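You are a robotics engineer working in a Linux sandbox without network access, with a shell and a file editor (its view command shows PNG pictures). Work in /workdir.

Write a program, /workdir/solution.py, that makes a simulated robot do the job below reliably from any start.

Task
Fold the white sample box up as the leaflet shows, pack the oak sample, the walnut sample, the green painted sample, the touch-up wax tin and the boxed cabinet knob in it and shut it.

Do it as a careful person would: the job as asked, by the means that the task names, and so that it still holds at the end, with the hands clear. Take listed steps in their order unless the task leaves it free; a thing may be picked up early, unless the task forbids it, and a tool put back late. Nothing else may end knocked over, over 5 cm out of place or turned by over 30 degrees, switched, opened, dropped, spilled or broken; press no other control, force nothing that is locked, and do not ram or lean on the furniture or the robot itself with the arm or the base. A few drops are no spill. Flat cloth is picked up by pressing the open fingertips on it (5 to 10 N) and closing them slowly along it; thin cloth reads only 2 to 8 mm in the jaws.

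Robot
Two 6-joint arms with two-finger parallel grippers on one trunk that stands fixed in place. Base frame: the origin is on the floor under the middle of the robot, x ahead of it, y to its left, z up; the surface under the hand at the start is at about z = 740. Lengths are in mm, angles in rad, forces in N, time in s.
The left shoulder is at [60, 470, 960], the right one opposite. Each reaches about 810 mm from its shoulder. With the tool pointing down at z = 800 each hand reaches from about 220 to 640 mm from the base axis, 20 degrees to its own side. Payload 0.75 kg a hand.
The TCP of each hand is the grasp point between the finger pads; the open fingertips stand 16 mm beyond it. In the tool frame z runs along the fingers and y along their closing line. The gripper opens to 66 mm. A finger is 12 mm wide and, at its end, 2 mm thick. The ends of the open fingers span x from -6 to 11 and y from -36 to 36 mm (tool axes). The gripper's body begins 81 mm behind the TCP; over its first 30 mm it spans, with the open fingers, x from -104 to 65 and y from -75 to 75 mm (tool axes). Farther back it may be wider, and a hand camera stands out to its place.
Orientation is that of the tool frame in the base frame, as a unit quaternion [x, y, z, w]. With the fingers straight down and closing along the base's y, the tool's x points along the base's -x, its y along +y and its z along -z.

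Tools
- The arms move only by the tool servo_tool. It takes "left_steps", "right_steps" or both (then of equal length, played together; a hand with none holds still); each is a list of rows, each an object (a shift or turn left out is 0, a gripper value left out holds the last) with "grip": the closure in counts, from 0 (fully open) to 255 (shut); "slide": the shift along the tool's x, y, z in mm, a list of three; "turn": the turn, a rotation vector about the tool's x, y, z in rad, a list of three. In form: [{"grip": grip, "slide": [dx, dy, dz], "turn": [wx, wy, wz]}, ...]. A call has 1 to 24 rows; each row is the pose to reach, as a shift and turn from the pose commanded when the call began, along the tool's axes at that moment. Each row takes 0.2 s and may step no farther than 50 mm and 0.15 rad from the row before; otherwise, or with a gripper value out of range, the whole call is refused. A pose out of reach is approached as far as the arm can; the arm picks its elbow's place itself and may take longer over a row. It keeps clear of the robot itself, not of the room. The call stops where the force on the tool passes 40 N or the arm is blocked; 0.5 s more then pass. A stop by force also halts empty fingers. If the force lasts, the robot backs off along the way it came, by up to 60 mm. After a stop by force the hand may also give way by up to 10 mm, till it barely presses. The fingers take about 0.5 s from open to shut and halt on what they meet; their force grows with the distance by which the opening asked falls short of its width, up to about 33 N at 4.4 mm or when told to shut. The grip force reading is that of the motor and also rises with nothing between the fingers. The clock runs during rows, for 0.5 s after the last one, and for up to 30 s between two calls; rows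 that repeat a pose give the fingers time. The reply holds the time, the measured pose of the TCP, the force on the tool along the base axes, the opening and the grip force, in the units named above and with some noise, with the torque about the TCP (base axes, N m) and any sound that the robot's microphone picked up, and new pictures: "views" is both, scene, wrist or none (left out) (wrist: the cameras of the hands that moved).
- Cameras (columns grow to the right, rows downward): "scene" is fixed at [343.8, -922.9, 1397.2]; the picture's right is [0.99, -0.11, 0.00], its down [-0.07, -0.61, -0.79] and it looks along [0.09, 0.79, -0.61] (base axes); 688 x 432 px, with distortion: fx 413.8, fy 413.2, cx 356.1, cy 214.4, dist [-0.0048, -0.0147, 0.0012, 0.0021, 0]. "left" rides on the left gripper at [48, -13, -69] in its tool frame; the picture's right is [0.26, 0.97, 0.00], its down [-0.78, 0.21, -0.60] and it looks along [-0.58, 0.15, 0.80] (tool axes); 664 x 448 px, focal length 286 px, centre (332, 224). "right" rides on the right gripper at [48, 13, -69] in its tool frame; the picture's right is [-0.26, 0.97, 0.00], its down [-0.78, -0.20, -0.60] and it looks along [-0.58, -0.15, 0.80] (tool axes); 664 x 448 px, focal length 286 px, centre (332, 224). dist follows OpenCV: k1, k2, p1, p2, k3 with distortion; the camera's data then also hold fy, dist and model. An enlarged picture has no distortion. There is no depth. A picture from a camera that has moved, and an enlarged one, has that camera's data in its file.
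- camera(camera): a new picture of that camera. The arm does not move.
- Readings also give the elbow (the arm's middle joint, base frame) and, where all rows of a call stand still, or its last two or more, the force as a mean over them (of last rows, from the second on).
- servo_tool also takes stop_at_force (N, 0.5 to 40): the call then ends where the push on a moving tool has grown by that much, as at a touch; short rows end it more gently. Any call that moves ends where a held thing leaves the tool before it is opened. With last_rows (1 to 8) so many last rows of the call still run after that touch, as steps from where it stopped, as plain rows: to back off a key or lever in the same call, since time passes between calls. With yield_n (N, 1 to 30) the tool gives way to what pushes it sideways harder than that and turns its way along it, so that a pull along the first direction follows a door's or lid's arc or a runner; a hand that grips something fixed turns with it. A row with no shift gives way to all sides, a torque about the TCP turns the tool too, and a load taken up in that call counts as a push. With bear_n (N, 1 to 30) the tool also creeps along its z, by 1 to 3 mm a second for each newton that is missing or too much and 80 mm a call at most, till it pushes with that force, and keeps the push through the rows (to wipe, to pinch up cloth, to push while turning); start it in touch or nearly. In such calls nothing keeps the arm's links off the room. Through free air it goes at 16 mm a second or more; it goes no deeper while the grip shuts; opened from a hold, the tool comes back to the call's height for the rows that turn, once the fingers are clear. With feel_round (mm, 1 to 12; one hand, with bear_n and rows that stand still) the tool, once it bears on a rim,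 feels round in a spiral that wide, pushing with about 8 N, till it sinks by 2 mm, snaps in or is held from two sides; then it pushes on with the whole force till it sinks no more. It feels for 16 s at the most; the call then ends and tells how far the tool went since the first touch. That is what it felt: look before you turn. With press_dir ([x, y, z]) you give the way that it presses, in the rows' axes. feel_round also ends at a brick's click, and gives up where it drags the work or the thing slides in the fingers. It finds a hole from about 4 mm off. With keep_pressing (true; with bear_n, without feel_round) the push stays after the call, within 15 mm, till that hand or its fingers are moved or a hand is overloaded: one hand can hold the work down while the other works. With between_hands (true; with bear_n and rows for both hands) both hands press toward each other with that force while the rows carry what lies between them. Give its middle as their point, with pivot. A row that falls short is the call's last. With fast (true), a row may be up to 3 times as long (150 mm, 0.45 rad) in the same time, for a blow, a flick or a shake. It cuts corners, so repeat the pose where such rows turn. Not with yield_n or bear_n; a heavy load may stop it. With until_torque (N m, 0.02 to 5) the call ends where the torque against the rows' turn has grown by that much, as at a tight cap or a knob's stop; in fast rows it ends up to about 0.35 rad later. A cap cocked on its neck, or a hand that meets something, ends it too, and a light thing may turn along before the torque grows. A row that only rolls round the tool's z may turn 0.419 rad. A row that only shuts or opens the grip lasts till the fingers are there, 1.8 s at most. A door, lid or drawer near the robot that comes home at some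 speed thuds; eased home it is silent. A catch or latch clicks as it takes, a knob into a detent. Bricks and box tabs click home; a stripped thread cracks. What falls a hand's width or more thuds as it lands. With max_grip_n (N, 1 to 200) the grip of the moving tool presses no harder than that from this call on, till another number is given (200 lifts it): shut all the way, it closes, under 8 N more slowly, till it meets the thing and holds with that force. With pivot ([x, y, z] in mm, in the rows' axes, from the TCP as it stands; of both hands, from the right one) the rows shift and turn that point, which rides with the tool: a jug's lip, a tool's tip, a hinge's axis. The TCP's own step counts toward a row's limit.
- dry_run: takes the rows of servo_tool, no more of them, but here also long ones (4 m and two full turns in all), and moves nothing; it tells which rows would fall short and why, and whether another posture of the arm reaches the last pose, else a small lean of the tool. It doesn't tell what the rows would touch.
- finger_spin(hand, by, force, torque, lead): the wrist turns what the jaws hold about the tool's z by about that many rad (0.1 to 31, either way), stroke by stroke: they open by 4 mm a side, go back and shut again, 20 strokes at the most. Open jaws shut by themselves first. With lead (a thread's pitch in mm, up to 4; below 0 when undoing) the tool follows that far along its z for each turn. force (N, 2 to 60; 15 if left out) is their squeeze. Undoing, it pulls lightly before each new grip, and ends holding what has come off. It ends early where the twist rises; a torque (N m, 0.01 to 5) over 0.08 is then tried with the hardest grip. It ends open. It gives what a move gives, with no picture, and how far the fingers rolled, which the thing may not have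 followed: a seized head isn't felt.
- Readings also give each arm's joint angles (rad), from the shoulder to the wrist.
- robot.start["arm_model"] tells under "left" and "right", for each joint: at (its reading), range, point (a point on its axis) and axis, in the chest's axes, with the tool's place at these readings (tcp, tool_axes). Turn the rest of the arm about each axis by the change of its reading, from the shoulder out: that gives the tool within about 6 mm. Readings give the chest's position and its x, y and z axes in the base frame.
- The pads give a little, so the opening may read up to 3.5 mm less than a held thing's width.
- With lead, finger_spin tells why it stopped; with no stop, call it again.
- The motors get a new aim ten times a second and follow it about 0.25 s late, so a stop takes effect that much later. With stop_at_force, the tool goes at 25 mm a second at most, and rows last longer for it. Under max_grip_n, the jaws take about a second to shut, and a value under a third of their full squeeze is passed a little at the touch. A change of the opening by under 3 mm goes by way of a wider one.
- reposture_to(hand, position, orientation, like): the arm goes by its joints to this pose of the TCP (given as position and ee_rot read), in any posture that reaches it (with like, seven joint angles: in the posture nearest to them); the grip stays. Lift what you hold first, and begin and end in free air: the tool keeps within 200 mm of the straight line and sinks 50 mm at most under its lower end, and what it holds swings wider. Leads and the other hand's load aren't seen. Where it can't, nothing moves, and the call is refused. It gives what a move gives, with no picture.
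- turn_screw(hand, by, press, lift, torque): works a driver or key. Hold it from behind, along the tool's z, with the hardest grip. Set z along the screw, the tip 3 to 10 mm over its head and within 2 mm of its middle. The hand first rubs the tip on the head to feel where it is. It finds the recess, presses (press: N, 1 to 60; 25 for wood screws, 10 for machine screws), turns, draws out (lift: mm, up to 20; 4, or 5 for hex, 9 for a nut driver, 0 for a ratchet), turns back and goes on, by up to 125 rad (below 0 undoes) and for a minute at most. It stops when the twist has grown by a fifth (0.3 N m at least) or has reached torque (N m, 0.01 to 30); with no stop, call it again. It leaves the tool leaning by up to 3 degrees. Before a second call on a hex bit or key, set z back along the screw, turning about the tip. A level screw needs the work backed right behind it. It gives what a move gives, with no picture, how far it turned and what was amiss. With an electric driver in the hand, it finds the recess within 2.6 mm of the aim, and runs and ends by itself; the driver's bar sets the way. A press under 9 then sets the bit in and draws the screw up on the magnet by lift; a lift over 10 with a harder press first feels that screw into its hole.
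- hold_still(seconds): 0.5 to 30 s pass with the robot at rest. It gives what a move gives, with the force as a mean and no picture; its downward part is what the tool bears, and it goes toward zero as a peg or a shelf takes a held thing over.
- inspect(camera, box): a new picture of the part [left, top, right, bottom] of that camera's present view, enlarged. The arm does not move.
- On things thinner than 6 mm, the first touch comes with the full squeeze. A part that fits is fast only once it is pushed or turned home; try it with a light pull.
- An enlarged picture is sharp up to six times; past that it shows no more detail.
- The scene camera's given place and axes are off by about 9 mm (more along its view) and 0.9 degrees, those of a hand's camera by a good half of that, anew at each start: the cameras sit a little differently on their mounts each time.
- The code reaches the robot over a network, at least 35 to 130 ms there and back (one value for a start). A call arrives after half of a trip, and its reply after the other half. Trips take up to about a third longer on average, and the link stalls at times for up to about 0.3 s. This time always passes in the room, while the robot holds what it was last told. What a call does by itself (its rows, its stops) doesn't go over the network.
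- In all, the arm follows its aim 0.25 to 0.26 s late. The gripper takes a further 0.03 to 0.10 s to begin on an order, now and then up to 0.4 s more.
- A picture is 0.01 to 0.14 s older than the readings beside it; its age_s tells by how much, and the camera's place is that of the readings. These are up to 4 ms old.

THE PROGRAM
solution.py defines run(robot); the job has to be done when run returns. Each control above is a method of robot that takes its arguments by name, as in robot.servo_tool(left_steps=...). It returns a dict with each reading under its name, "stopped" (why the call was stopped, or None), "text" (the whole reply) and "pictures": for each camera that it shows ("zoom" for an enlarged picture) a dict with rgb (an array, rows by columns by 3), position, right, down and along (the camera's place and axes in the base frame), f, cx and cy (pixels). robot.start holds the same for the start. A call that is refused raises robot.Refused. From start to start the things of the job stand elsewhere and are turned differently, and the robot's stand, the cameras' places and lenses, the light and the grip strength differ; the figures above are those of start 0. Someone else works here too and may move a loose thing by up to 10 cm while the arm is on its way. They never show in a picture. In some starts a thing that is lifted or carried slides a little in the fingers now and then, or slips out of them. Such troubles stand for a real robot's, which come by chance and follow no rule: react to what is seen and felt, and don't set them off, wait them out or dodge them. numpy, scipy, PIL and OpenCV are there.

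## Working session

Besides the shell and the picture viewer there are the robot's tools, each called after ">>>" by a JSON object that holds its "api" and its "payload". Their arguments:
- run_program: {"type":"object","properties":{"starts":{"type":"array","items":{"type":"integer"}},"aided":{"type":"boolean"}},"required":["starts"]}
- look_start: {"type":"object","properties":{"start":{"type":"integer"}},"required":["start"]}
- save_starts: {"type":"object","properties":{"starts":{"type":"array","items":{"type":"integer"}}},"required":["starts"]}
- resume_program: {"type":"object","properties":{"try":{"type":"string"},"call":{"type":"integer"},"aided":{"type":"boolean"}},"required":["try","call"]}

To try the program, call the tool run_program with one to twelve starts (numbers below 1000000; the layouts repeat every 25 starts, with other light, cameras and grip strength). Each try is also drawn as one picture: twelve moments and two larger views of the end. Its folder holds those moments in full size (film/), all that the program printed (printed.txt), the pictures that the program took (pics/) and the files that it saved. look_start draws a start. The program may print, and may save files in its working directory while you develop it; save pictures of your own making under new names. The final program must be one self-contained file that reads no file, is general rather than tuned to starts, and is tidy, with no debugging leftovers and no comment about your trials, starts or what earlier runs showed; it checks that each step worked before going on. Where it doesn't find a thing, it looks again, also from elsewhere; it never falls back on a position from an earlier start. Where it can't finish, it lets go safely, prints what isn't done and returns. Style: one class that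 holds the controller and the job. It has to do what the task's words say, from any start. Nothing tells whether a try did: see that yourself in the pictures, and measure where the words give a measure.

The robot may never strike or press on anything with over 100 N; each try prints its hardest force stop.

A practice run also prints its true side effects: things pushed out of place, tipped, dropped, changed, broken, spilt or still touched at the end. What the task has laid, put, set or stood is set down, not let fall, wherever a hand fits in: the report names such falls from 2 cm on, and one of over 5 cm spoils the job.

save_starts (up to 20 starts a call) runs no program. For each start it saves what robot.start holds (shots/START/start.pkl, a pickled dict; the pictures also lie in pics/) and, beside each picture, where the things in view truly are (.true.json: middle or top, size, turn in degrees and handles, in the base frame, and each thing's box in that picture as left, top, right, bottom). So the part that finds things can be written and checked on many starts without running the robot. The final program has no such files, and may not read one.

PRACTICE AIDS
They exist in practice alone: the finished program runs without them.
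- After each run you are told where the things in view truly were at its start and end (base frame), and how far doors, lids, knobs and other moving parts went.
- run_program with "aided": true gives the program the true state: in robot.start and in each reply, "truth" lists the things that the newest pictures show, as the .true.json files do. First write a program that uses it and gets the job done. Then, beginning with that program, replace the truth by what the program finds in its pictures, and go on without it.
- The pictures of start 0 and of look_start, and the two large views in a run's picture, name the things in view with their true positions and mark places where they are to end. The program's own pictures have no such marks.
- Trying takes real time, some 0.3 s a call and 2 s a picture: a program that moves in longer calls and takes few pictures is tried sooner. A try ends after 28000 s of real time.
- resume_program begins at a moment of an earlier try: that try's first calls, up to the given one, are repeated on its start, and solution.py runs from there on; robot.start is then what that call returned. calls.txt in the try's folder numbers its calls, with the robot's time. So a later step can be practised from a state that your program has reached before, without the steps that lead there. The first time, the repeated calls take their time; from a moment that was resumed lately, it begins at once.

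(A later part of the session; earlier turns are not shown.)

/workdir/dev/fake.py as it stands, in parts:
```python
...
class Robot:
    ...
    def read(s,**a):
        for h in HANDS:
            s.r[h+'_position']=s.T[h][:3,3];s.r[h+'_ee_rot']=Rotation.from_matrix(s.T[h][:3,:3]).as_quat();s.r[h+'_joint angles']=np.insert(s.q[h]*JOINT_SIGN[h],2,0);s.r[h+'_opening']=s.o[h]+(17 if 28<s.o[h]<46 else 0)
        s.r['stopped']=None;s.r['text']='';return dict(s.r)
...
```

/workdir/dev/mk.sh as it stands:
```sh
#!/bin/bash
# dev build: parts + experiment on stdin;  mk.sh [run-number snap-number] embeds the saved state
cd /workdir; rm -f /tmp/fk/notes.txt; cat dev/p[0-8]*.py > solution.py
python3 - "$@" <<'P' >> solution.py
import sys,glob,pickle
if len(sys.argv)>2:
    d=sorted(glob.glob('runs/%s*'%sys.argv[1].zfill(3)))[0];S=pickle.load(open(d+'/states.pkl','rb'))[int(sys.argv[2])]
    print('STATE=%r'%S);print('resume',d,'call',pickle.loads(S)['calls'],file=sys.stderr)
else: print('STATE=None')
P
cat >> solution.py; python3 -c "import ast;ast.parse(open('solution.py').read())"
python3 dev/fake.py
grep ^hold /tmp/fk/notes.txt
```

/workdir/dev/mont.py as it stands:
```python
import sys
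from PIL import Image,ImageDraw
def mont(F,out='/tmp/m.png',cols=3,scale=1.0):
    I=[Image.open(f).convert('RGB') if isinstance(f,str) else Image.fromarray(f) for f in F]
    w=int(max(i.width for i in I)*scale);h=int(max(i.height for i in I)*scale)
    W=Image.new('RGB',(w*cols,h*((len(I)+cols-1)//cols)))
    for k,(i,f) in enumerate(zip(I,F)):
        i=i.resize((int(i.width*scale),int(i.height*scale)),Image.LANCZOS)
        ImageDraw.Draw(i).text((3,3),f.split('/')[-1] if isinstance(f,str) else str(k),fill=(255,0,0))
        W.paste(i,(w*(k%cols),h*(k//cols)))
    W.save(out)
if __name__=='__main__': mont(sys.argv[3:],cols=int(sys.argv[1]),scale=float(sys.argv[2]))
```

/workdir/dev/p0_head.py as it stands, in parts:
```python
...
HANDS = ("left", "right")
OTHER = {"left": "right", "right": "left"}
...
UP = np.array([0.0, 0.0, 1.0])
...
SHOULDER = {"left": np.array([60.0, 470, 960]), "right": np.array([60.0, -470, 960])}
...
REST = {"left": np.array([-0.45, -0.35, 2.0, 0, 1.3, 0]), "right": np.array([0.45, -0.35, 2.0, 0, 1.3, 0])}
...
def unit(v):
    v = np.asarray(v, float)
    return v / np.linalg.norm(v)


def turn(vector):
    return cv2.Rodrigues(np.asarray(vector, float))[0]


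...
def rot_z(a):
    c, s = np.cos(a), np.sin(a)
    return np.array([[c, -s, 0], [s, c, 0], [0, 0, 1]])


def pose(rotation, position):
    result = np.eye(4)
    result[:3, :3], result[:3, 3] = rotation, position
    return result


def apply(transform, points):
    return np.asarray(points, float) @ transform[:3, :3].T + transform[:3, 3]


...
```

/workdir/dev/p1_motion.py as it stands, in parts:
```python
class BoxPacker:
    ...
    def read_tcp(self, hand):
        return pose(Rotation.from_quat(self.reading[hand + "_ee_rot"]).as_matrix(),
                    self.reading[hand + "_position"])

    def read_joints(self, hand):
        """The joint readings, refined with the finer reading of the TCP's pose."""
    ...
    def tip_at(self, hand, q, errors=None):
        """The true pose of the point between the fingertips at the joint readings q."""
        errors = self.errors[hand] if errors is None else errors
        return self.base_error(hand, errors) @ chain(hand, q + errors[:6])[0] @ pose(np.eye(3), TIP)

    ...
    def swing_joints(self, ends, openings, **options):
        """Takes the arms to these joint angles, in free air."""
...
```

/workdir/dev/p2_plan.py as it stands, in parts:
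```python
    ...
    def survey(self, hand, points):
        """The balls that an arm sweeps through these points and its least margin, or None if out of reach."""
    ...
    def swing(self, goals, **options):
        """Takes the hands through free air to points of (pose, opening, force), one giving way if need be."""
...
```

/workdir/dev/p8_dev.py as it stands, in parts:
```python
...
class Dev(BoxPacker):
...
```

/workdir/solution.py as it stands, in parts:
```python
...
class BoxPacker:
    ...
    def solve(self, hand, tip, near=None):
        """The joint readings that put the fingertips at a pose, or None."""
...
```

View /tmp/m.png

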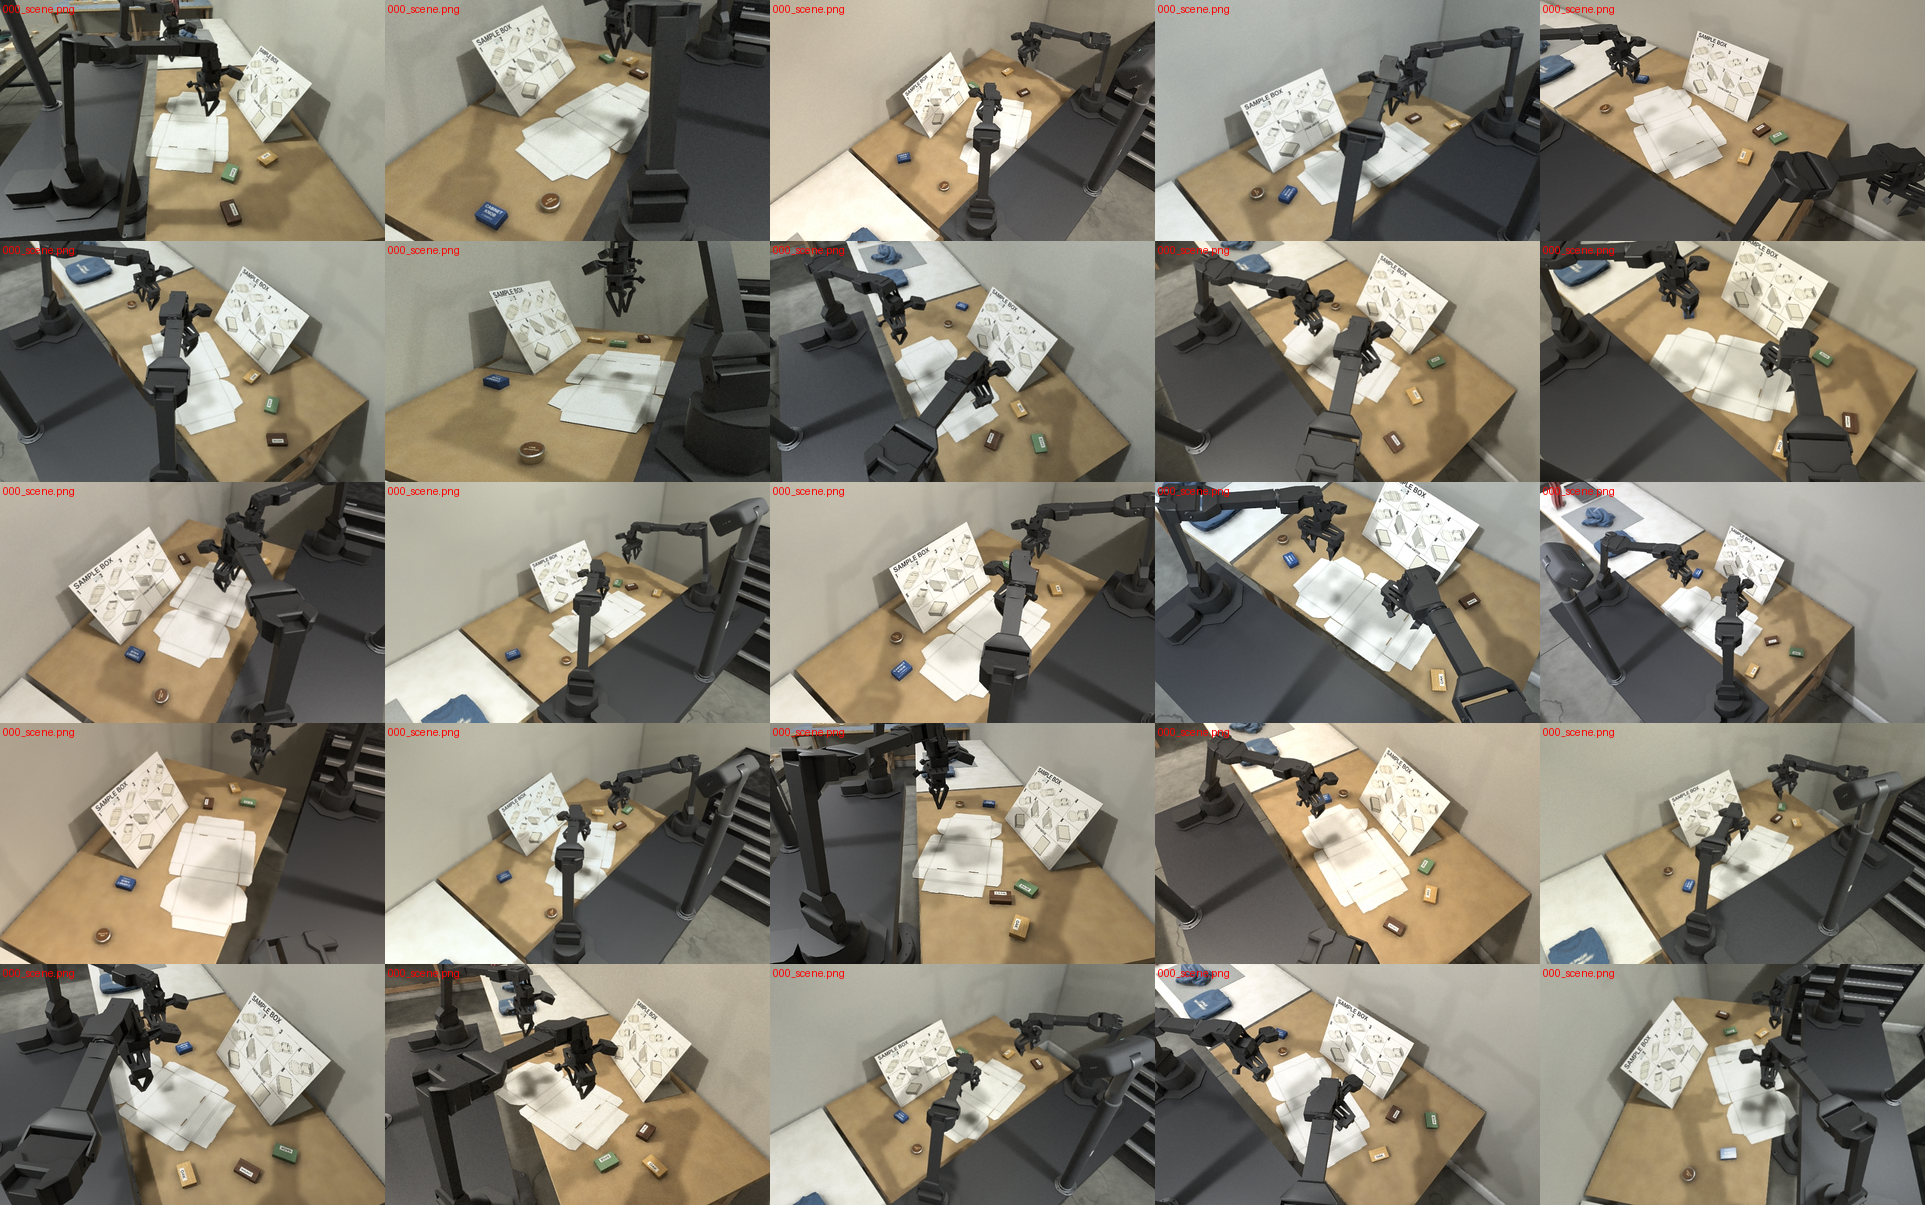

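```bash
cd /workdir; cat > /tmp/a.py <<'E'
import pickle,json,glob,numpy as np
exec(open('dev/p0_head.py').read())
np.set_printoptions(precision=1,suppress=True,linewidth=200)
B=pickle.load(open('dev/blankposes.pkl','rb'));I=pickle.load(open('dev/items.pkl','rb'))
for n in range(25):
    L=[t for f in glob.glob('shots/%d/pics/*.true.json'%n) for t in (lambda j:j if isinstance(j,list) else j.get('things',j))(json.load(open(f))) if 'leaflet' in t['name']]
    r=pickle.load(open('shots/%d/start.pkl'%n,'rb'));p=r['pictures']['right'];T=pose(Rotation.from_quat(r['right_ee_rot']).as_matrix(),r['right_position'])
    print(n,np.round(B[n][0]),round(np.degrees(B[n][1])),L[0]['centre'] if L else None,L[0].get('yaw') if L else '',apply(np.linalg.inv(T),p['position']),round(p['f'],1),np.round(r['left_position']),np.round(r['right_position']))
print(L[:1]);print(I[0])
E
python3 /tmp/a.py; python3 dev/mont.py 3 0.9 shots/{0,1,13}/pics/*right.png shots/{4,7,9}/pics/*left.png
```

```text
0 [ 401. -156.] -12 None  [ 47.9  13.2 -69.2] 285.7 [ 344.   82. 1017.] [ 447. -289.  976.]
1 [321. -22.] -19 None  [ 48.3  12.7 -69.2] 285.7 [ 276.   84. 1048.] [ 417. -276. 1026.]
2 [396. -93.] 27 None  [ 47.8  13.2 -69. ] 285.7 [340.  96. 990.] [ 394. -289. 1075.]
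3 [ 399. -110.] -8 None  [ 48.2  12.9 -69. ] 285.7 [ 288.   22. 1056.] [ 351. -226.  982.]
4 [438.  62.] -25 None  [ 47.5  12.8 -68.9] 285.7 [ 397.  260. 1004.] [ 428. -754.  955.]
5 [453.  41.] 163 None  [ 47.4  12.2 -68.9] 285.7 [ 377.  180. 1007.] [ 324. -141. 1050.]
6 [349. -25.] 5 None  [ 47.7  12.3 -68.9] 285.7 [346.  69. 968.] [ 422. -288. 1005.]
7 [411. -36.] 6 None  [ 47.8  13.5 -69.2] 285.7 [ 275.   89. 1057.] [ 420. -219.  972.]
8 [461. -46.] 16 None  [ 48.1  12.3 -69.1] 285.7 [347.  63. 986.] [ 356. -218. 1047.]
9 [413. -24.] 24 None  [ 48.4  12.8 -69. ] 285.7 [ 320.  150. 1055.] [ 360. -212.  973.]
10 [444.  -9.] 5 None  [ 48.   12.4 -69.2] 285.7 [ 327.  134. 1004.] [ 335. -109.  974.]
11 [ 436. -127.] -2 None  [ 48.1  12.3 -69.2] 285.7 [344.  81. 992.] [ 468. -349.  990.]
12 [424. -78.] 0 None  [ 46.9  12.7 -69. ] 285.7 [ 281.   69. 1063.] [ 428. -290.  969.]
13 [402. -26.] 0 None  [ 47.5  12.1 -69.1] 285.7 [ 369.  195. 1000.] [ 325. -137.  990.]
14 [382. -88.] 10 None  [ 48.3  12.4 -69.4] 285.7 [ 279.   76. 1054.] [ 364. -204.  998.]
15 [461. -73.] 13 None  [ 47.1  12.9 -69.3] 285.7 [368. 659. 977.] [ 381. -307. 1038.]
16 [455. -94.] 30 None  [ 47.6  12.2 -69.2] 285.7 [341.  93. 985.] [ 343. -237.  976.]
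17 [408. -51.] -19 None  [ 47.4  12.4 -69. ] 285.7 [ 344.   84. 1012.] [ 318. -152. 1053.]
18 [ 454. -109.] -6 None  [ 47.3  13.2 -69.2] 285.7 [346.  69. 992.] [ 274. -762.  987.]
19 [372. -93.] 24 None  [ 48.2  12.8 -68.9] 285.7 [344.  77. 965.] [ 378. -259. 1064.]
20 [390.  54.] 36 None  [ 48.3  12.4 -69.1] 285.7 [376. 181. 968.] [ 278.  -76. 1054.]
21 [458. -92.] 28 None  [ 47.6  13.1 -69. ] 285.7 [ 343.   85. 1023.] [ 419. -263. 1001.]
22 [ 438. -150.] 13 None  [ 48.3  13.  -69.1] 285.7 [346.  68. 972.] [ 336. -302. 1008.]
23 [402. -67.] -15 None  [ 47.7  12.8 -69.1] 285.7 [ 281.   71. 1066.] [ 361. -208. 1007.]
24 [453. -90.] 27 None  [ 47.3  12.5 -69. ] 285.7 [341.  91. 977.] [ 342. -240.  976.]
[]
{'oak sample': {'name': 'oak sample', 'centre': [684.0, -341.0, 749.0], 'size': [72.0, 46.0, 19.0], 'yaw': -151.0, 'tilt': 0, 'foot_top_z': [740.0, 759.0]}, 'walnut sample': {'name': 'walnut sample', 'centre': [493.0, -543.0, 749.0], 'size': [72.0, 46.0, 19.0], 'yaw': 98.0, 'tilt': 0, 'foot_top_z': [740.0, 759.0]}, 'green painted sample': {'name': 'green painted sample', 'centre': [526.0, -393.0, 749.0], 'size': [72.0, 46.0, 19.0], 'yaw': 59.0, 'tilt': 0, 'foot_top_z': [740.0, 759.0]}, 'touch-up wax tin': {'name': 'touch-up wax tin', 'centre': [610.0, 271.0, 750.0], 'size': [51.0, 51.0, 20.0], 'yaw': 142.0, 'tilt': 0, 'foot_top_z': [740.0, 760.0], 'box': [385, 241, 417, 270]}, 'boxed cabinet knob': {'name': 'boxed cabinet knob', 'centre': [528.0, 390.0, 752.0], 'size': [66.0, 44.0, 24.0], 'yaw': -104.0, 'tilt': 0, 'foot_top_z': [740.0, 764.0], 'box': [472, 211, 518, 242]}}
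```

View /tmp/m.png

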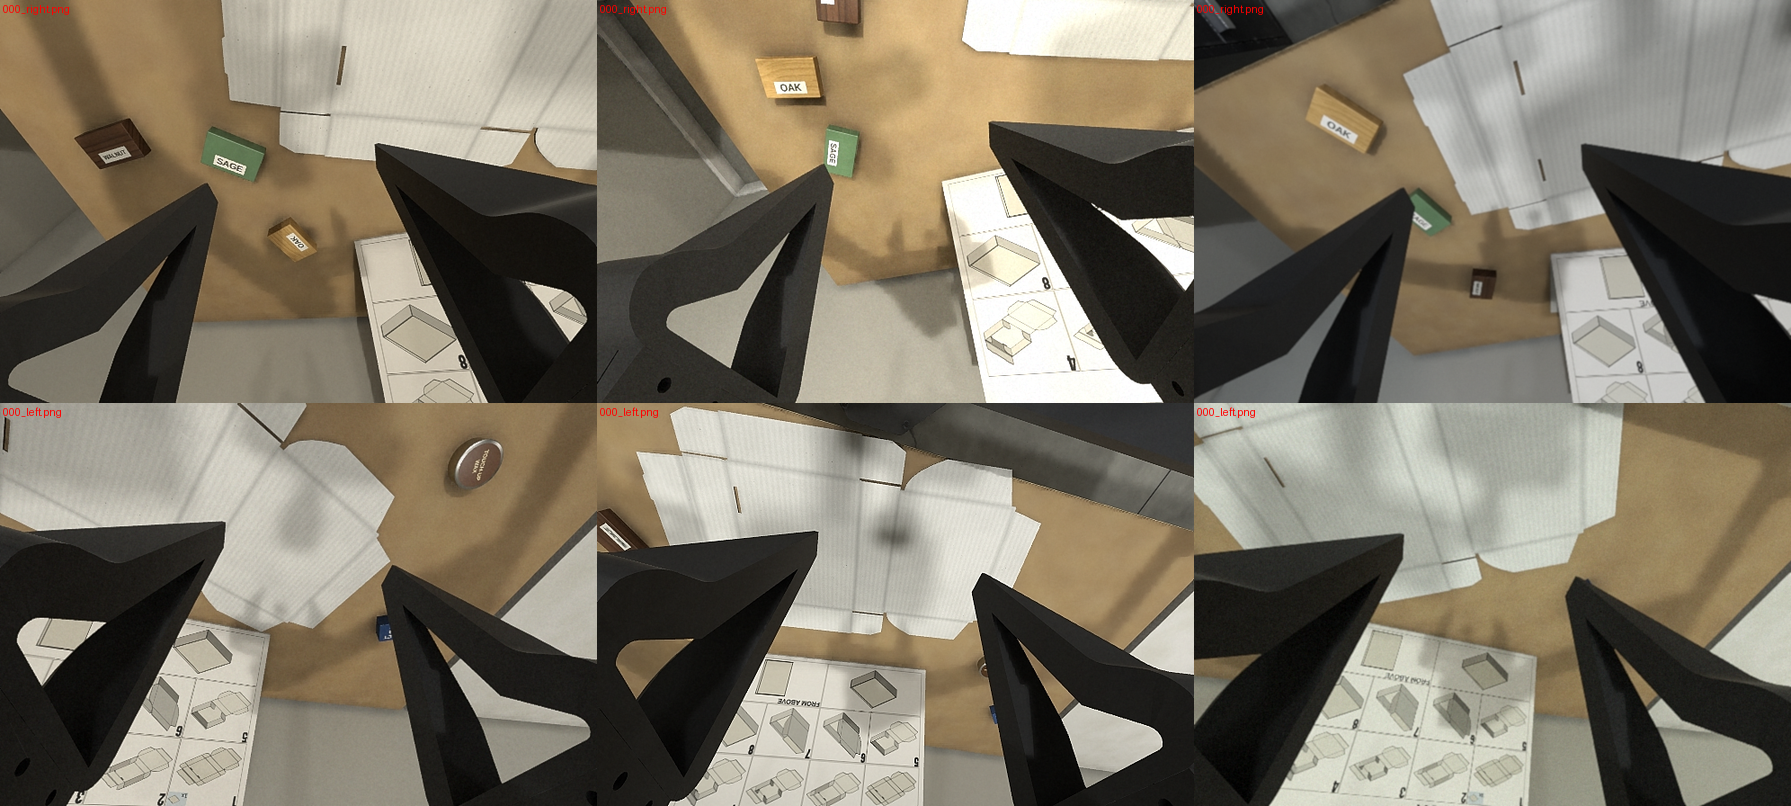

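```bash
cd /workdir; cat > /tmp/sv.txt <<'E'
def posture(hand,place,out=0,side=0,roll=0):
    m=1 if hand=='right' else -1
    away=unit((np.asarray(place)-SHOULDER[hand])*[1,1,0]);left=np.cross(UP,away)
    R=turn(np.radians(side*m*away-out*left))@np.array([-away,left,-UP]).T@rot_z(np.radians(roll*m))
    return pose(R,place)
def run(robot):
    s=Dev(robot);V=[]
    key=tuple(np.round(robot.start['pictures']['scene']['position'][:2]));n=min(range(25),key=lambda k:np.linalg.norm(np.r_[robot.start['left_position'],robot.start['right_position']]-BP[k][2]))
    s.box=pose(rot_z(BP[n][1]),[*BP[n][0],740]);flip=abs(BP[n][1])>1.6
    def shot(h):
        s.reading=r=s.robot.camera(camera=h);V.append(dict(hand=h,q=s.read_joints(h),p=r['pictures'][h],opening=r[h+'_opening'],truth=r.get('truth'),tcp=s.read_tcp(h),qo=s.read_joints(OTHER[h])))
    for (x,y),o in(((270,520),66),((215,330),66)):
        s.swing({h:(posture(h,[x,y*m,1060],5),o,np.zeros(3)) for h,m in zip(HANDS,(1,-1))})
        for h in HANDS: shot(h)
    for h in HANDS:
        for u,v,d,*a in((0,-130,200,10,0,0),(-60,-150,80,20,0,60),(0,-150,90,20,-30,30),(0,90,110,30,0,80),(0,-150,170,50,0,0),(0,-150,90,20,30,-30),(60,-150,80,20,0,-60),(0,-190,70,-5,0,-90)):
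            if (h=='left')!=flip: v=160-v
            T=posture(h,apply(s.box,(u*(-1 if flip else 1),v,0)),*a);T=T@pose(np.eye(3),np.array([.47,0,-.88])*d);T[2,3]=max(T[2,3],795)
            f=s.survey(h,[(T,0,0)])
            if f and f[1]>5: s.swing({h:(T,0,np.zeros(3))});shot(h)
            else: print('skip',h,u,v,f and round(f[1]))
        s.swing_joints({h:REST[h]},s.opening)
    pickle.dump((n,V),open('views.pkl','wb'))
E
python3 - <<'E' > /tmp/bp.txt
import pickle,numpy as np
B=pickle.load(open('dev/blankposes.pkl','rb'));o={}
for n in range(25):
    r=pickle.load(open('shots/%d/start.pkl'%n,'rb'));o[n]=([float(x) for x in B[n][0]],float(B[n][1]),[float(x) for x in np.r_[r['left_position'],r['right_position']]])
print('BP=',o)
E
cat /tmp/bp.txt /tmp/sv.txt | dev/mk.sh; for s in 0 1 4 5 20 22; do S=$s python3 dev/fake.py; done
```

```text
skip left -60 310 -4
skip left 0 70 4
skip left 0 310 None
skip right -60 -150 5
skip right 0 -150 None
fake ok
snap:hands/slab/low 
skip left 0 310 None
skip right -60 -150 -6
skip right 0 -150 -2
skip right 0 90 3
skip right 0 -150 None
skip right 60 -150 3
fake ok
snap:hands/slab/low 
skip left -60 310 -2
skip left 0 70 -2
skip left 0 310 None
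skip right -60 -150 -26
skip right 0 -150 -21
skip right 0 -150 None
skip right 60 -150 3
fake ok
snap:hands/slab/low 
skip left 0 70 2
skip left 0 310 None
skip right 0 -150 0
skip right 0 90 1
skip right 0 -150 None
fake ok
snap:hands/slab/low 
skip left 0 -150 None
skip right -60 310 -4
skip right 0 310 -9
skip right 0 310 None
skip right 60 310 5
fake ok
snap:hands/slab/low 
skip left -60 310 -34
skip left 0 310 -39
skip left 0 70 -8
skip left 0 310 None
skip left 0 310 4
skip left 60 310 -6
skip right 0 -150 None
skip right 0 -190 -35
fake ok
snap:hands/slab/low 
skip left 0 310 -5
skip left 0 310 None
skip right -60 -150 2
skip right 0 90 3
skip right 0 -150 None
fake ok
snap:hands/slab/low 
```

```bash
cd /workdir; cat > /tmp/a.py <<'E'
import pickle,runpy,numpy as np,os
os.chdir('/tmp/fk');G=runpy.run_path('/workdir/solution.py');globals().update(G)
np.set_printoptions(precision=2)
class R: start=pickle.load(open('/workdir/shots/13/start.pkl','rb'));Refused=0
s=Dev(R)
for a in[(270,-520,320,5,0,0),(215,-330,320,5,0,0),(330,-240,200,10,0,0),(360,-250,75,25,0,55),(400,-230,90,25,-30,30),(400,0,110,35,0,80),(400,-220,120,55,0,0),(400,-230,90,25,30,-30),(440,-250,75,20,0,-60),(420,-270,80,-5,0,-90)]:
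    T=posture('right',np.r_[a[:2],a[2]+740],*a[3:]);q=s.solve('right',T);print(a,q,q is not None and s.survey('right',[(T,0,0)])[1])
E
python3 /tmp/a.py
```

```text
(270, -520, 320, 5, 0, 0) [-0.23 -0.53  2.01  0.    1.57  0.  ] 59.02935846392552
(215, -330, 320, 5, 0, 0) [ 0.73 -0.55  2.03  0.    1.58  0.  ] 58.21954853674107
(330, -240, 200, 10, 0, 0) [ 0.71 -0.06  2.01  0.    1.02  0.  ] 76.98471784568773
(360, -250, 75, 25, 0, 55) [0.63 0.14 2.35 0.01 0.22 0.94] -3.2177744201078884
(400, -230, 90, 25, -30, 30) [ 0.92  0.32  2.11 -1.06  0.73  1.66] 48.02944280848269
(400, 0, 110, 35, 0, 80) [0.94 0.53 1.61 0.01 0.39 1.38] 14.269030520923387
(400, -220, 120, 55, 0, 0) None False
(400, -230, 90, 25, 30, -30) [ 0.31  0.32  2.11  1.06  0.73 -1.66] 48.02944280848269
(440, -250, 75, 20, 0, -60) [ 0.53  0.32  2.02 -0.    0.45 -1.04] 20.48869307882071
(420, -270, 80, -5, 0, -90) [ 0.51  0.45  1.73  0.    1.06 -1.57] 75.29891151914663
```

```bash
cd /workdir; dev/mk.sh <<'E'
VIEWS=np.array([[-0.23,-0.53,2.01,0,1.57,0],[0.73,-0.55,2.03,0,1.58,0],[0.71,-0.06,2.01,0,1.02,0],[0.63,0.2,2.2,0,0.45,0.95],[0.92,0.32,2.11,-1.06,0.73,1.66],[0.94,0.53,1.61,0,0.4,1.38],[0.8,0.3,2.0,0,0.35,0],[0.31,0.32,2.11,1.06,0.73,-1.66],[0.51,0.45,1.73,0,1.06,-1.57]])
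MIR={'right':np.ones(6),'left':np.array([-1,1,1,-1,1,-1])}
def run(robot):
    s=Dev(robot);V=[]
    def shot(h):
        s.reading=r=s.robot.camera(camera=h);V.append(dict(hand=h,q=s.read_joints(h),p=r['pictures'][h],opening=r[h+'_opening'],truth=r.get('truth'),tcp=s.read_tcp(h),qo=s.read_joints(OTHER[h])))
    P=lambda h,q,o:(s.tip_at(h,q*MIR[h]),o,np.zeros(3))
    for q in VIEWS[:2]:
        s.swing({h:P(h,q,0) for h in HANDS})
        for h in HANDS: shot(h)
    for h in HANDS:
        for i,q in enumerate(VIEWS[2:]): s.swing({h:P(h,q,66*(i in(0,3,4)))});shot(h)
        s.swing_joints({h:REST[h]},s.opening)
    pickle.dump(V,open('views.pkl','wb'))
E
```

```text
fake ok
snap:hands/slab/low 
```

>>> {"api": "run_program", "payload": {"starts": [0,1,5,20], "aided": true}}

```text
start 0: the program crashed; ended at 4 s after 2 calls; force stops 0; side effects: none; picture: runs/064_start0/film.png
truly, at the start (base frame, mm): white sample box middle [401.0, -156.0, 741.0], turned -12.0 degrees; oak sample middle [684.0, -341.0, 749.0], turned -151.0 degrees; white sample box inside top [401.0, -154.0, 743.0], turned -12.0 degrees; walnut sample middle [493.0, -543.0, 749.0], turned 98.0 degrees; green painted sample middle [526.0, -393.0, 749.0], turned 59.0 degrees; touch-up wax tin middle [610.0, 271.0, 750.0], turned 142.0 degrees; boxed cabinet knob middle [528.0, 390.0, 752.0], turned -104.0 degrees; white sample box right front ear middle [512.0, -300.0, 741.0], turned to -0.0 degrees (shut 90.0, open 0.0); white sample box front wall middle [376.0, -272.0, 741.0], turned to -0.0 degrees (shut 90.0, open 0.0); white sample box wall top middle [369.0, -303.0, 741.0], turned to -0.0 degrees (shut 90.0, open 0.0); white sample box inner wall middle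 [363.0, -332.0, 741.0], turned to -0.0 degrees (shut 90.0, open 0.0); white sample box right side middle [537.0, -185.0, 741.0], turned to 0.0 degrees (shut 90.0, open 0.0); white sample box left lid wing middle [325.0, 103.0, 741.0], turned to 0.0 degrees (shut 90.0, open 0.0); white sample box lid middle [450.0, 72.0, 741.0], turned to 0.0 degrees (shut 90.0, open 0.0); white sample box left back ear middle [290.0, -12.0, 741.0], turned to 0.0 degrees (shut 90.0, open 0.0); white sample box back wall middle [426.0, -39.0, 741.0], turned to -0.0 degrees (shut 90.0, open 0.0)
truly, at the end (base frame, mm): white sample box middle [401.0, -156.0, 741.0], turned -12.0 degrees; oak sample middle [684.0, -341.0, 749.0], turned -151.0 degrees; white sample box inside top [401.0, -154.0, 743.0], turned -12.0 degrees; walnut sample middle [493.0, -543.0, 749.0], turned 98.0 degrees; green painted sample middle [526.0, -393.0, 749.0], turned 59.0 degrees; touch-up wax tin middle [610.0, 271.0, 750.0], turned 142.0 degrees; boxed cabinet knob middle [528.0, 390.0, 752.0], turned -104.0 degrees; white sample box inner wall middle [363.0, -332.0, 741.0], turned to -0.0 degrees (shut 90.0, open 0.0); white sample box wall top middle [369.0, -303.0, 741.0], turned to -0.0 degrees (shut 90.0, open 0.0); white sample box front wall middle [376.0, -272.0, 741.0], turned to -0.0 degrees (shut 90.0, open 0.0); white sample box left front ear middle [240.0, -241.0, 741.0], turned to -0.0 degrees (shut 90.0, open 0.0)
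truly, parts that move: white sample box right front ear turns from 90 (shut) to 0 (open) degrees: -0 at the start, -0 to -0 on the way, -0 at the end; white sample box front wall turns from 90 (shut) to 0 (open) degrees: -0 at the start, -0 to -0 on the way, -0 at the end; white sample box wall top turns from 90 (shut) to 0 (open) degrees: -0 at the start, -0 to -0 on the way, -0 at the end; white sample box inner wall turns from 90 (shut) to 0 (open) degrees: -0 at the start, -0 to -0 on the way, -0 at the end; white sample box right side turns from 90 (shut) to 0 (open) degrees: 0 at the start, 0 to 0 on the way, 0 at the end; white sample box left lid wing turns from 90 (shut) to 0 (open) degrees: 0 at the start, 0 to 0 on the way, 0 at the end; white sample box lid turns from 90 (shut) to 0 (open) degrees: 0 at the start, 0 to 0 on the way, 0 at the end; white sample box left back ear turns from 90 (shut) to 0 (open) degrees: 0 at the start, 0 to 0 on the way, 0 at the end
Traceback (most recent call last):
  File "solution.py", line 646, in run
    for h in HANDS: shot(h)
                    ~~~~^^^
  File "solution.py", line 642, in shot
    s.reading=r=s.robot.camera(camera=h);V.append(dict(hand=h,q=s.read_joints(h),p=r['pictures'][h],opening=r[h+'_opening'],truth=r.get('truth'),tcp=s.read_tcp(h),qo=s.read_joints(OTHER[h])))
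                                                                ~~~~~~~~~~~~~^^^
  File "solution.py", line 180, in read_joints
    q = np.delete(self.reading[hand + "_joint angles"], 2) * JOINT_SIGN[hand]
                  ~~~~~~~~~~~~^^^^^^^^^^^^^^^^^^^^^^^^
KeyError: 'left_joint angles'

start 1: the program crashed; ended at 4 s after 2 calls; force stops 0; side effects: none; picture: runs/064_start1/film.png
truly, at the start (base frame, mm): white sample box middle [321.0, -22.0, 741.0], turned -19.0 degrees; oak sample middle [395.0, -427.0, 749.0], turned 74.0 degrees; white sample box inside top [322.0, -20.0, 743.0], turned -19.0 degrees; walnut sample middle [327.0, -330.0, 749.0], turned -22.0 degrees; green painted sample middle [509.0, -410.0, 749.0], turned -31.0 degrees; touch-up wax tin middle [320.0, 424.0, 750.0], turned 60.0 degrees; boxed cabinet knob middle [430.0, 522.0, 752.0], turned 178.0 degrees; white sample box right front ear middle [414.0, -179.0, 741.0], turned to -0.0 degrees (shut 90.0, open 0.0); white sample box left back ear middle [229.0, 135.0, 741.0], turned to 0.0 degrees (shut 90.0, open 0.0); white sample box back wall middle [360.0, 91.0, 741.0], turned to -0.0 degrees (shut 90.0, open 0.0); white sample box left side middle [190.0, 24.0, 741.0], turned to 0.0 degrees (shut 90.0, open 0.0); white sample box inner wall middle [262.0, -192.0, 741.0], turned to -0.0 degrees (shut 90.0, open 0.0); white sample box wall top middle [272.0, -164.0, 741.0], turned to -0.0 degrees (shut 90.0, open 0.0); white sample box left lid wing middle [278.0, 244.0, 741.0], turned to 0.0 degrees (shut 90.0, open 0.0); white sample box front wall middle [282.0, -135.0, 741.0], turned to -0.0 degrees (shut 90.0, open 0.0); white sample box lid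 middle [398.0, 198.0, 741.0], turned to 0.0 degrees (shut 90.0, open 0.0)
truly, at the end (base frame, mm): white sample box middle [321.0, -22.0, 741.0], turned -19.0 degrees; oak sample middle [395.0, -427.0, 749.0], turned 74.0 degrees; white sample box inside top [322.0, -20.0, 743.0], turned -19.0 degrees; walnut sample middle [327.0, -330.0, 749.0], turned -22.0 degrees; green painted sample middle [509.0, -410.0, 749.0], turned -31.0 degrees; touch-up wax tin middle [320.0, 424.0, 750.0], turned 60.0 degrees; boxed cabinet knob middle [430.0, 522.0, 752.0], turned 178.0 degrees; white sample box lid flap middle [434.0, 302.0, 741.0], turned to 0.0 degrees (shut 90.0, open 0.0); white sample box left lid wing middle [278.0, 244.0, 741.0], turned to 0.0 degrees (shut 90.0, open 0.0)
truly, parts that move: white sample box right front ear turns from 90 (shut) to 0 (open) degrees: -0 at the start, -0 to -0 on the way, -0 at the end; white sample box left back ear turns from 90 (shut) to 0 (open) degrees: 0 at the start, 0 to 0 on the way, 0 at the end; white sample box back wall turns from 90 (shut) to 0 (open) degrees: -0 at the start, -0 to -0 on the way, -0 at the end; white sample box left side turns from 90 (shut) to 0 (open) degrees: 0 at the start, 0 to 0 on the way, 0 at the end; white sample box inner wall turns from 90 (shut) to 0 (open) degrees: -0 at the start, -0 to -0 on the way, -0 at the end; white sample box wall top turns from 90 (shut) to 0 (open) degrees: -0 at the start, -0 to -0 on the way, -0 at the end; white sample box left lid wing turns from 90 (shut) to 0 (open) degrees: 0 at the start, 0 to 0 on the way, 0 at the end; white sample box front wall turns from 90 (shut) to 0 (open) degrees: -0 at the start, -0 to -0 on the way, -0 at the end
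Traceback (most recent call last):
  File "solution.py", line 646, in run
    for h in HANDS: shot(h)
                    ~~~~^^^
  File "solution.py", line 642, in shot
    s.reading=r=s.robot.camera(camera=h);V.append(dict(hand=h,q=s.read_joints(h),p=r['pictures'][h],opening=r[h+'_opening'],truth=r.get('truth'),tcp=s.read_tcp(h),qo=s.read_joints(OTHER[h])))
                                                                ~~~~~~~~~~~~~^^^
  File "solution.py", line 180, in read_joints
    q = np.delete(self.reading[hand + "_joint angles"], 2) * JOINT_SIGN[hand]
                  ~~~~~~~~~~~~^^^^^^^^^^^^^^^^^^^^^^^^
KeyError: 'left_joint angles'

start 5: the program crashed; ended at 4 s after 2 calls; force stops 0; side effects: none; picture: runs/064_start5/film.png
truly, at the start (base frame, mm): white sample box middle [453.0, 41.0, 741.0], turned 163.0 degrees; oak sample middle [627.0, -210.0, 749.0], turned 13.0 degrees; white sample box inside top [453.0, 39.0, 743.0], turned 163.0 degrees; walnut sample middle [501.0, -486.0, 749.0], turned -36.0 degrees; green painted sample middle [593.0, -365.0, 749.0], turned -147.0 degrees; touch-up wax tin middle [450.0, 522.0, 750.0], turned -88.0 degrees; boxed cabinet knob middle [530.0, 310.0, 752.0], turned 160.0 degrees; white sample box right front ear middle [355.0, 194.0, 741.0], turned to -0.0 degrees (shut 90.0, open 0.0); white sample box front wall middle [488.0, 155.0, 741.0], turned to -0.0 degrees (shut 90.0, open 0.0); white sample box right side middle [320.0, 82.0, 741.0], turned to 0.0 degrees (shut 90.0, open 0.0); white sample box wall top middle [497.0, 184.0, 741.0], turned to -0.0 degrees (shut 90.0, open 0.0); white sample box inner wall middle [506.0, 213.0, 741.0], turned to -0.0 degrees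 (shut 90.0, open 0.0); white sample box right lid wing middle [261.0, -148.0, 741.0], turned to 0.0 degrees (shut 90.0, open 0.0); white sample box lid middle [385.0, -182.0, 741.0], turned to 0.0 degrees (shut 90.0, open 0.0); white sample box back wall middle [418.0, -73.0, 741.0], turned to -0.0 degrees (shut 90.0, open 0.0); white sample box right back ear middle [286.0, -31.0, 741.0], turned to 0.0 degrees (shut 90.0, open 0.0)
truly, at the end (base frame, mm): white sample box middle [453.0, 41.0, 741.0], turned 163.0 degrees; oak sample middle [627.0, -210.0, 749.0], turned 13.0 degrees; white sample box inside top [453.0, 39.0, 743.0], turned 163.0 degrees; walnut sample middle [501.0, -486.0, 749.0], turned -36.0 degrees; green painted sample middle [593.0, -365.0, 749.0], turned -147.0 degrees; touch-up wax tin middle [450.0, 522.0, 750.0], turned -88.0 degrees; boxed cabinet knob middle [530.0, 310.0, 752.0], turned 160.0 degrees; white sample box lid flap middle [352.0, -287.0, 741.0], turned to 0.0 degrees (shut 90.0, open 0.0)
truly, parts that move: white sample box right front ear turns from 90 (shut) to 0 (open) degrees: -0 at the start, -0 to -0 on the way, -0 at the end; white sample box front wall turns from 90 (shut) to 0 (open) degrees: -0 at the start, -0 to -0 on the way, -0 at the end; white sample box right side turns from 90 (shut) to 0 (open) degrees: 0 at the start, 0 to 0 on the way, 0 at the end; white sample box wall top turns from 90 (shut) to 0 (open) degrees: -0 at the start, -0 to -0 on the way, -0 at the end; white sample box inner wall turns from 90 (shut) to 0 (open) degrees: -0 at the start, -0 to -0 on the way, -0 at the end; white sample box right lid wing turns from 90 (shut) to 0 (open) degrees: 0 at the start, 0 to 0 on the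 way, 0 at the end; white sample box lid turns from 90 (shut) to 0 (open) degrees: 0 at the start, 0 to 0 on the way, 0 at the end; white sample box back wall turns from 90 (shut) to 0 (open) degrees: -0 at the start, -0 to -0 on the way, -0 at the end
Traceback (most recent call last):
  File "solution.py", line 646, in run
    for h in HANDS: shot(h)
                    ~~~~^^^
  File "solution.py", line 642, in shot
    s.reading=r=s.robot.camera(camera=h);V.append(dict(hand=h,q=s.read_joints(h),p=r['pictures'][h],opening=r[h+'_opening'],truth=r.get('truth'),tcp=s.read_tcp(h),qo=s.read_joints(OTHER[h])))
                                                                ~~~~~~~~~~~~~^^^
  File "solution.py", line 180, in read_joints
    q = np.delete(self.reading[hand + "_joint angles"], 2) * JOINT_SIGN[hand]
                  ~~~~~~~~~~~~^^^^^^^^^^^^^^^^^^^^^^^^
KeyError: 'left_joint angles'

start 20: the program crashed; ended at 4 s after 2 calls; force stops 0; side effects: none; picture: runs/064_start20/film.png
truly, at the start (base frame, mm): white sample box middle [390.0, 54.0, 741.0], turned 36.0 degrees; oak sample middle [335.0, -238.0, 749.0], turned -93.0 degrees; white sample box inside top [389.0, 55.0, 743.0], turned 36.0 degrees; walnut sample middle [516.0, -293.0, 749.0], turned -53.0 degrees; green painted sample middle [656.0, -285.0, 749.0], turned 135.0 degrees; touch-up wax tin middle [418.0, 521.0, 750.0], turned 81.0 degrees; boxed cabinet knob middle [513.0, 312.0, 752.0], turned 8.0 degrees; white sample box back wall middle [320.0, 150.0, 741.0], turned to -0.0 degrees (shut 90.0, open 0.0); white sample box right back ear middle [434.0, 230.0, 741.0], turned to 0.0 degrees (shut 90.0, open 0.0); white sample box right side middle [503.0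, 135.0, 741.0], turned to 0.0 degrees (shut 90.0, open 0.0); white sample box lid middle [253.0, 243.0, 741.0], turned to -0.0 degrees (shut 90.0, open 0.0); white sample box right lid wing middle [356.0, 321.0, 741.0], turned to 0.0 degrees (shut 90.0, open 0.0); white sample box left back ear middle [208.0, 68.0, 741.0], turned to 0.0 degrees (shut 90.0, open 0.0); white sample box left side middle [277.0, -28.0, 741.0], turned to 0.0 degrees (shut 90.0, open 0.0); white sample box left front ear middle [346.0, -123.0, 741.0], turned to -0.0 degrees (shut 90.0, open 0.0); white sample box left lid wing middle [147.0, 170.0, 741.0], turned to 0.0 degrees (shut 90.0, open 0.0)
truly, at the end (base frame, mm): white sample box middle [390.0, 54.0, 741.0], turned 36.0 degrees; oak sample middle [335.0, -238.0, 749.0], turned -93.0 degrees; white sample box inside top [389.0, 55.0, 743.0], turned 36.0 degrees; walnut sample middle [516.0, -293.0, 749.0], turned -53.0 degrees; green painted sample middle [656.0, -285.0, 749.0], turned 135.0 degrees; touch-up wax tin middle [418.0, 521.0, 750.0], turned 81.0 degrees; boxed cabinet knob middle [513.0, 312.0, 752.0], turned 8.0 degrees; white sample box lid flap middle [189.0, 332.0, 741.0], turned to 0.0 degrees (shut 90.0, open 0.0); white sample box right lid wing middle [356.0, 321.0, 741.0], turned to 0.0 degrees (shut 90.0, open 0.0); white sample box lid middle [253.0, 243.0, 741.0], turned to -0.0 degrees (shut 90.0, open 0.0)
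truly, parts that move: white sample box back wall turns from 90 (shut) to 0 (open) degrees: -0 at the start, -0 to -0 on the way, -0 at the end; white sample box right back ear turns from 90 (shut) to 0 (open) degrees: 0 at the start, 0 to 0 on the way, 0 at the end; white sample box right side turns from 90 (shut) to 0 (open) degrees: 0 at the start, 0 to 0 on the way, 0 at the end; white sample box lid turns from 90 (shut) to 0 (open) degrees: -0 at the start, -0 to -0 on the way, -0 at the end; white sample box right lid wing turns from 90 (shut) to 0 (open) degrees: 0 at the start, 0 to 0 on the way, 0 at the end; white sample box left back ear turns from 90 (shut) to 0 (open) degrees: 0 at the start, 0 to 0 on the way, 0 at the end; white sample box left side turns from 90 (shut) to 0 (open) degrees: 0 at the start, 0 to 0 on the way, 0 at the end; white sample box left front ear turns from 90 (shut) to 0 (open) degrees: -0 at the start, -0 to -0 on the way, -0 at the end
Traceback (most recent call last):
  File "solution.py", line 646, in run
    for h in HANDS: shot(h)
                    ~~~~^^^
  File "solution.py", line 642, in shot
    s.reading=r=s.robot.camera(camera=h);V.append(dict(hand=h,q=s.read_joints(h),p=r['pictures'][h],opening=r[h+'_opening'],truth=r.get('truth'),tcp=s.read_tcp(h),qo=s.read_joints(OTHER[h])))
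                                                                ~~~~~~~~~~~~~^^^
  File "solution.py", line 180, in read_joints
    q = np.delete(self.reading[hand + "_joint angles"], 2) * JOINT_SIGN[hand]
                  ~~~~~~~~~~~~^^^^^^^^^^^^^^^^^^^^^^^^
KeyError: 'left_joint angles'
```

```bash
cd /workdir; python3 - <<'E'
import pickle,glob,sys
sys.path.insert(0,'dev');from mont import mont
V=pickle.load(open(sorted(glob.glob('runs/*start0/views.pkl'))[-1],'rb'))
mont([v['p']['rgb'] for v in V],cols=6,scale=.48)
print([t for v in V for t in v['truth'] if 'leaf' in t['name']][:1])
E
```

```text
Traceback (most recent call last):
  File "<stdin>", line 3, in <module>
IndexError: list index out of range
```

View /tmp/m.png

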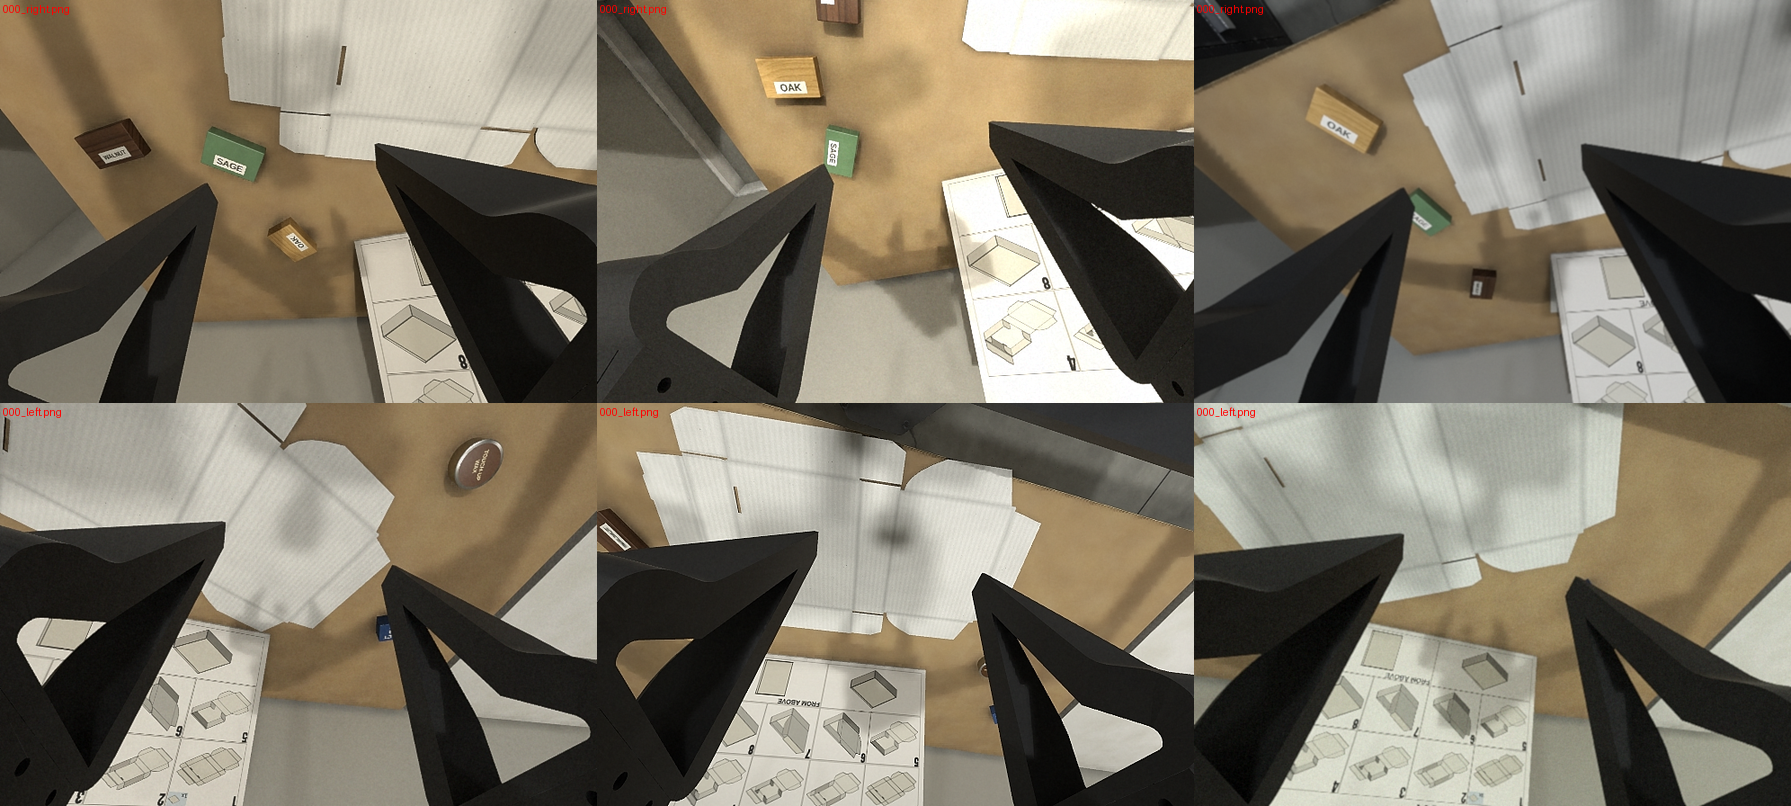

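```bash
cd /workdir; sed -i "s/s.reading=r=s.robot.camera(camera=h);V/s.play({h:[(s.aim[h],s.opening[h],s.push[h])]},views='wrist');r=s.reading;V/" solution.py
```

```text
(no output)
```

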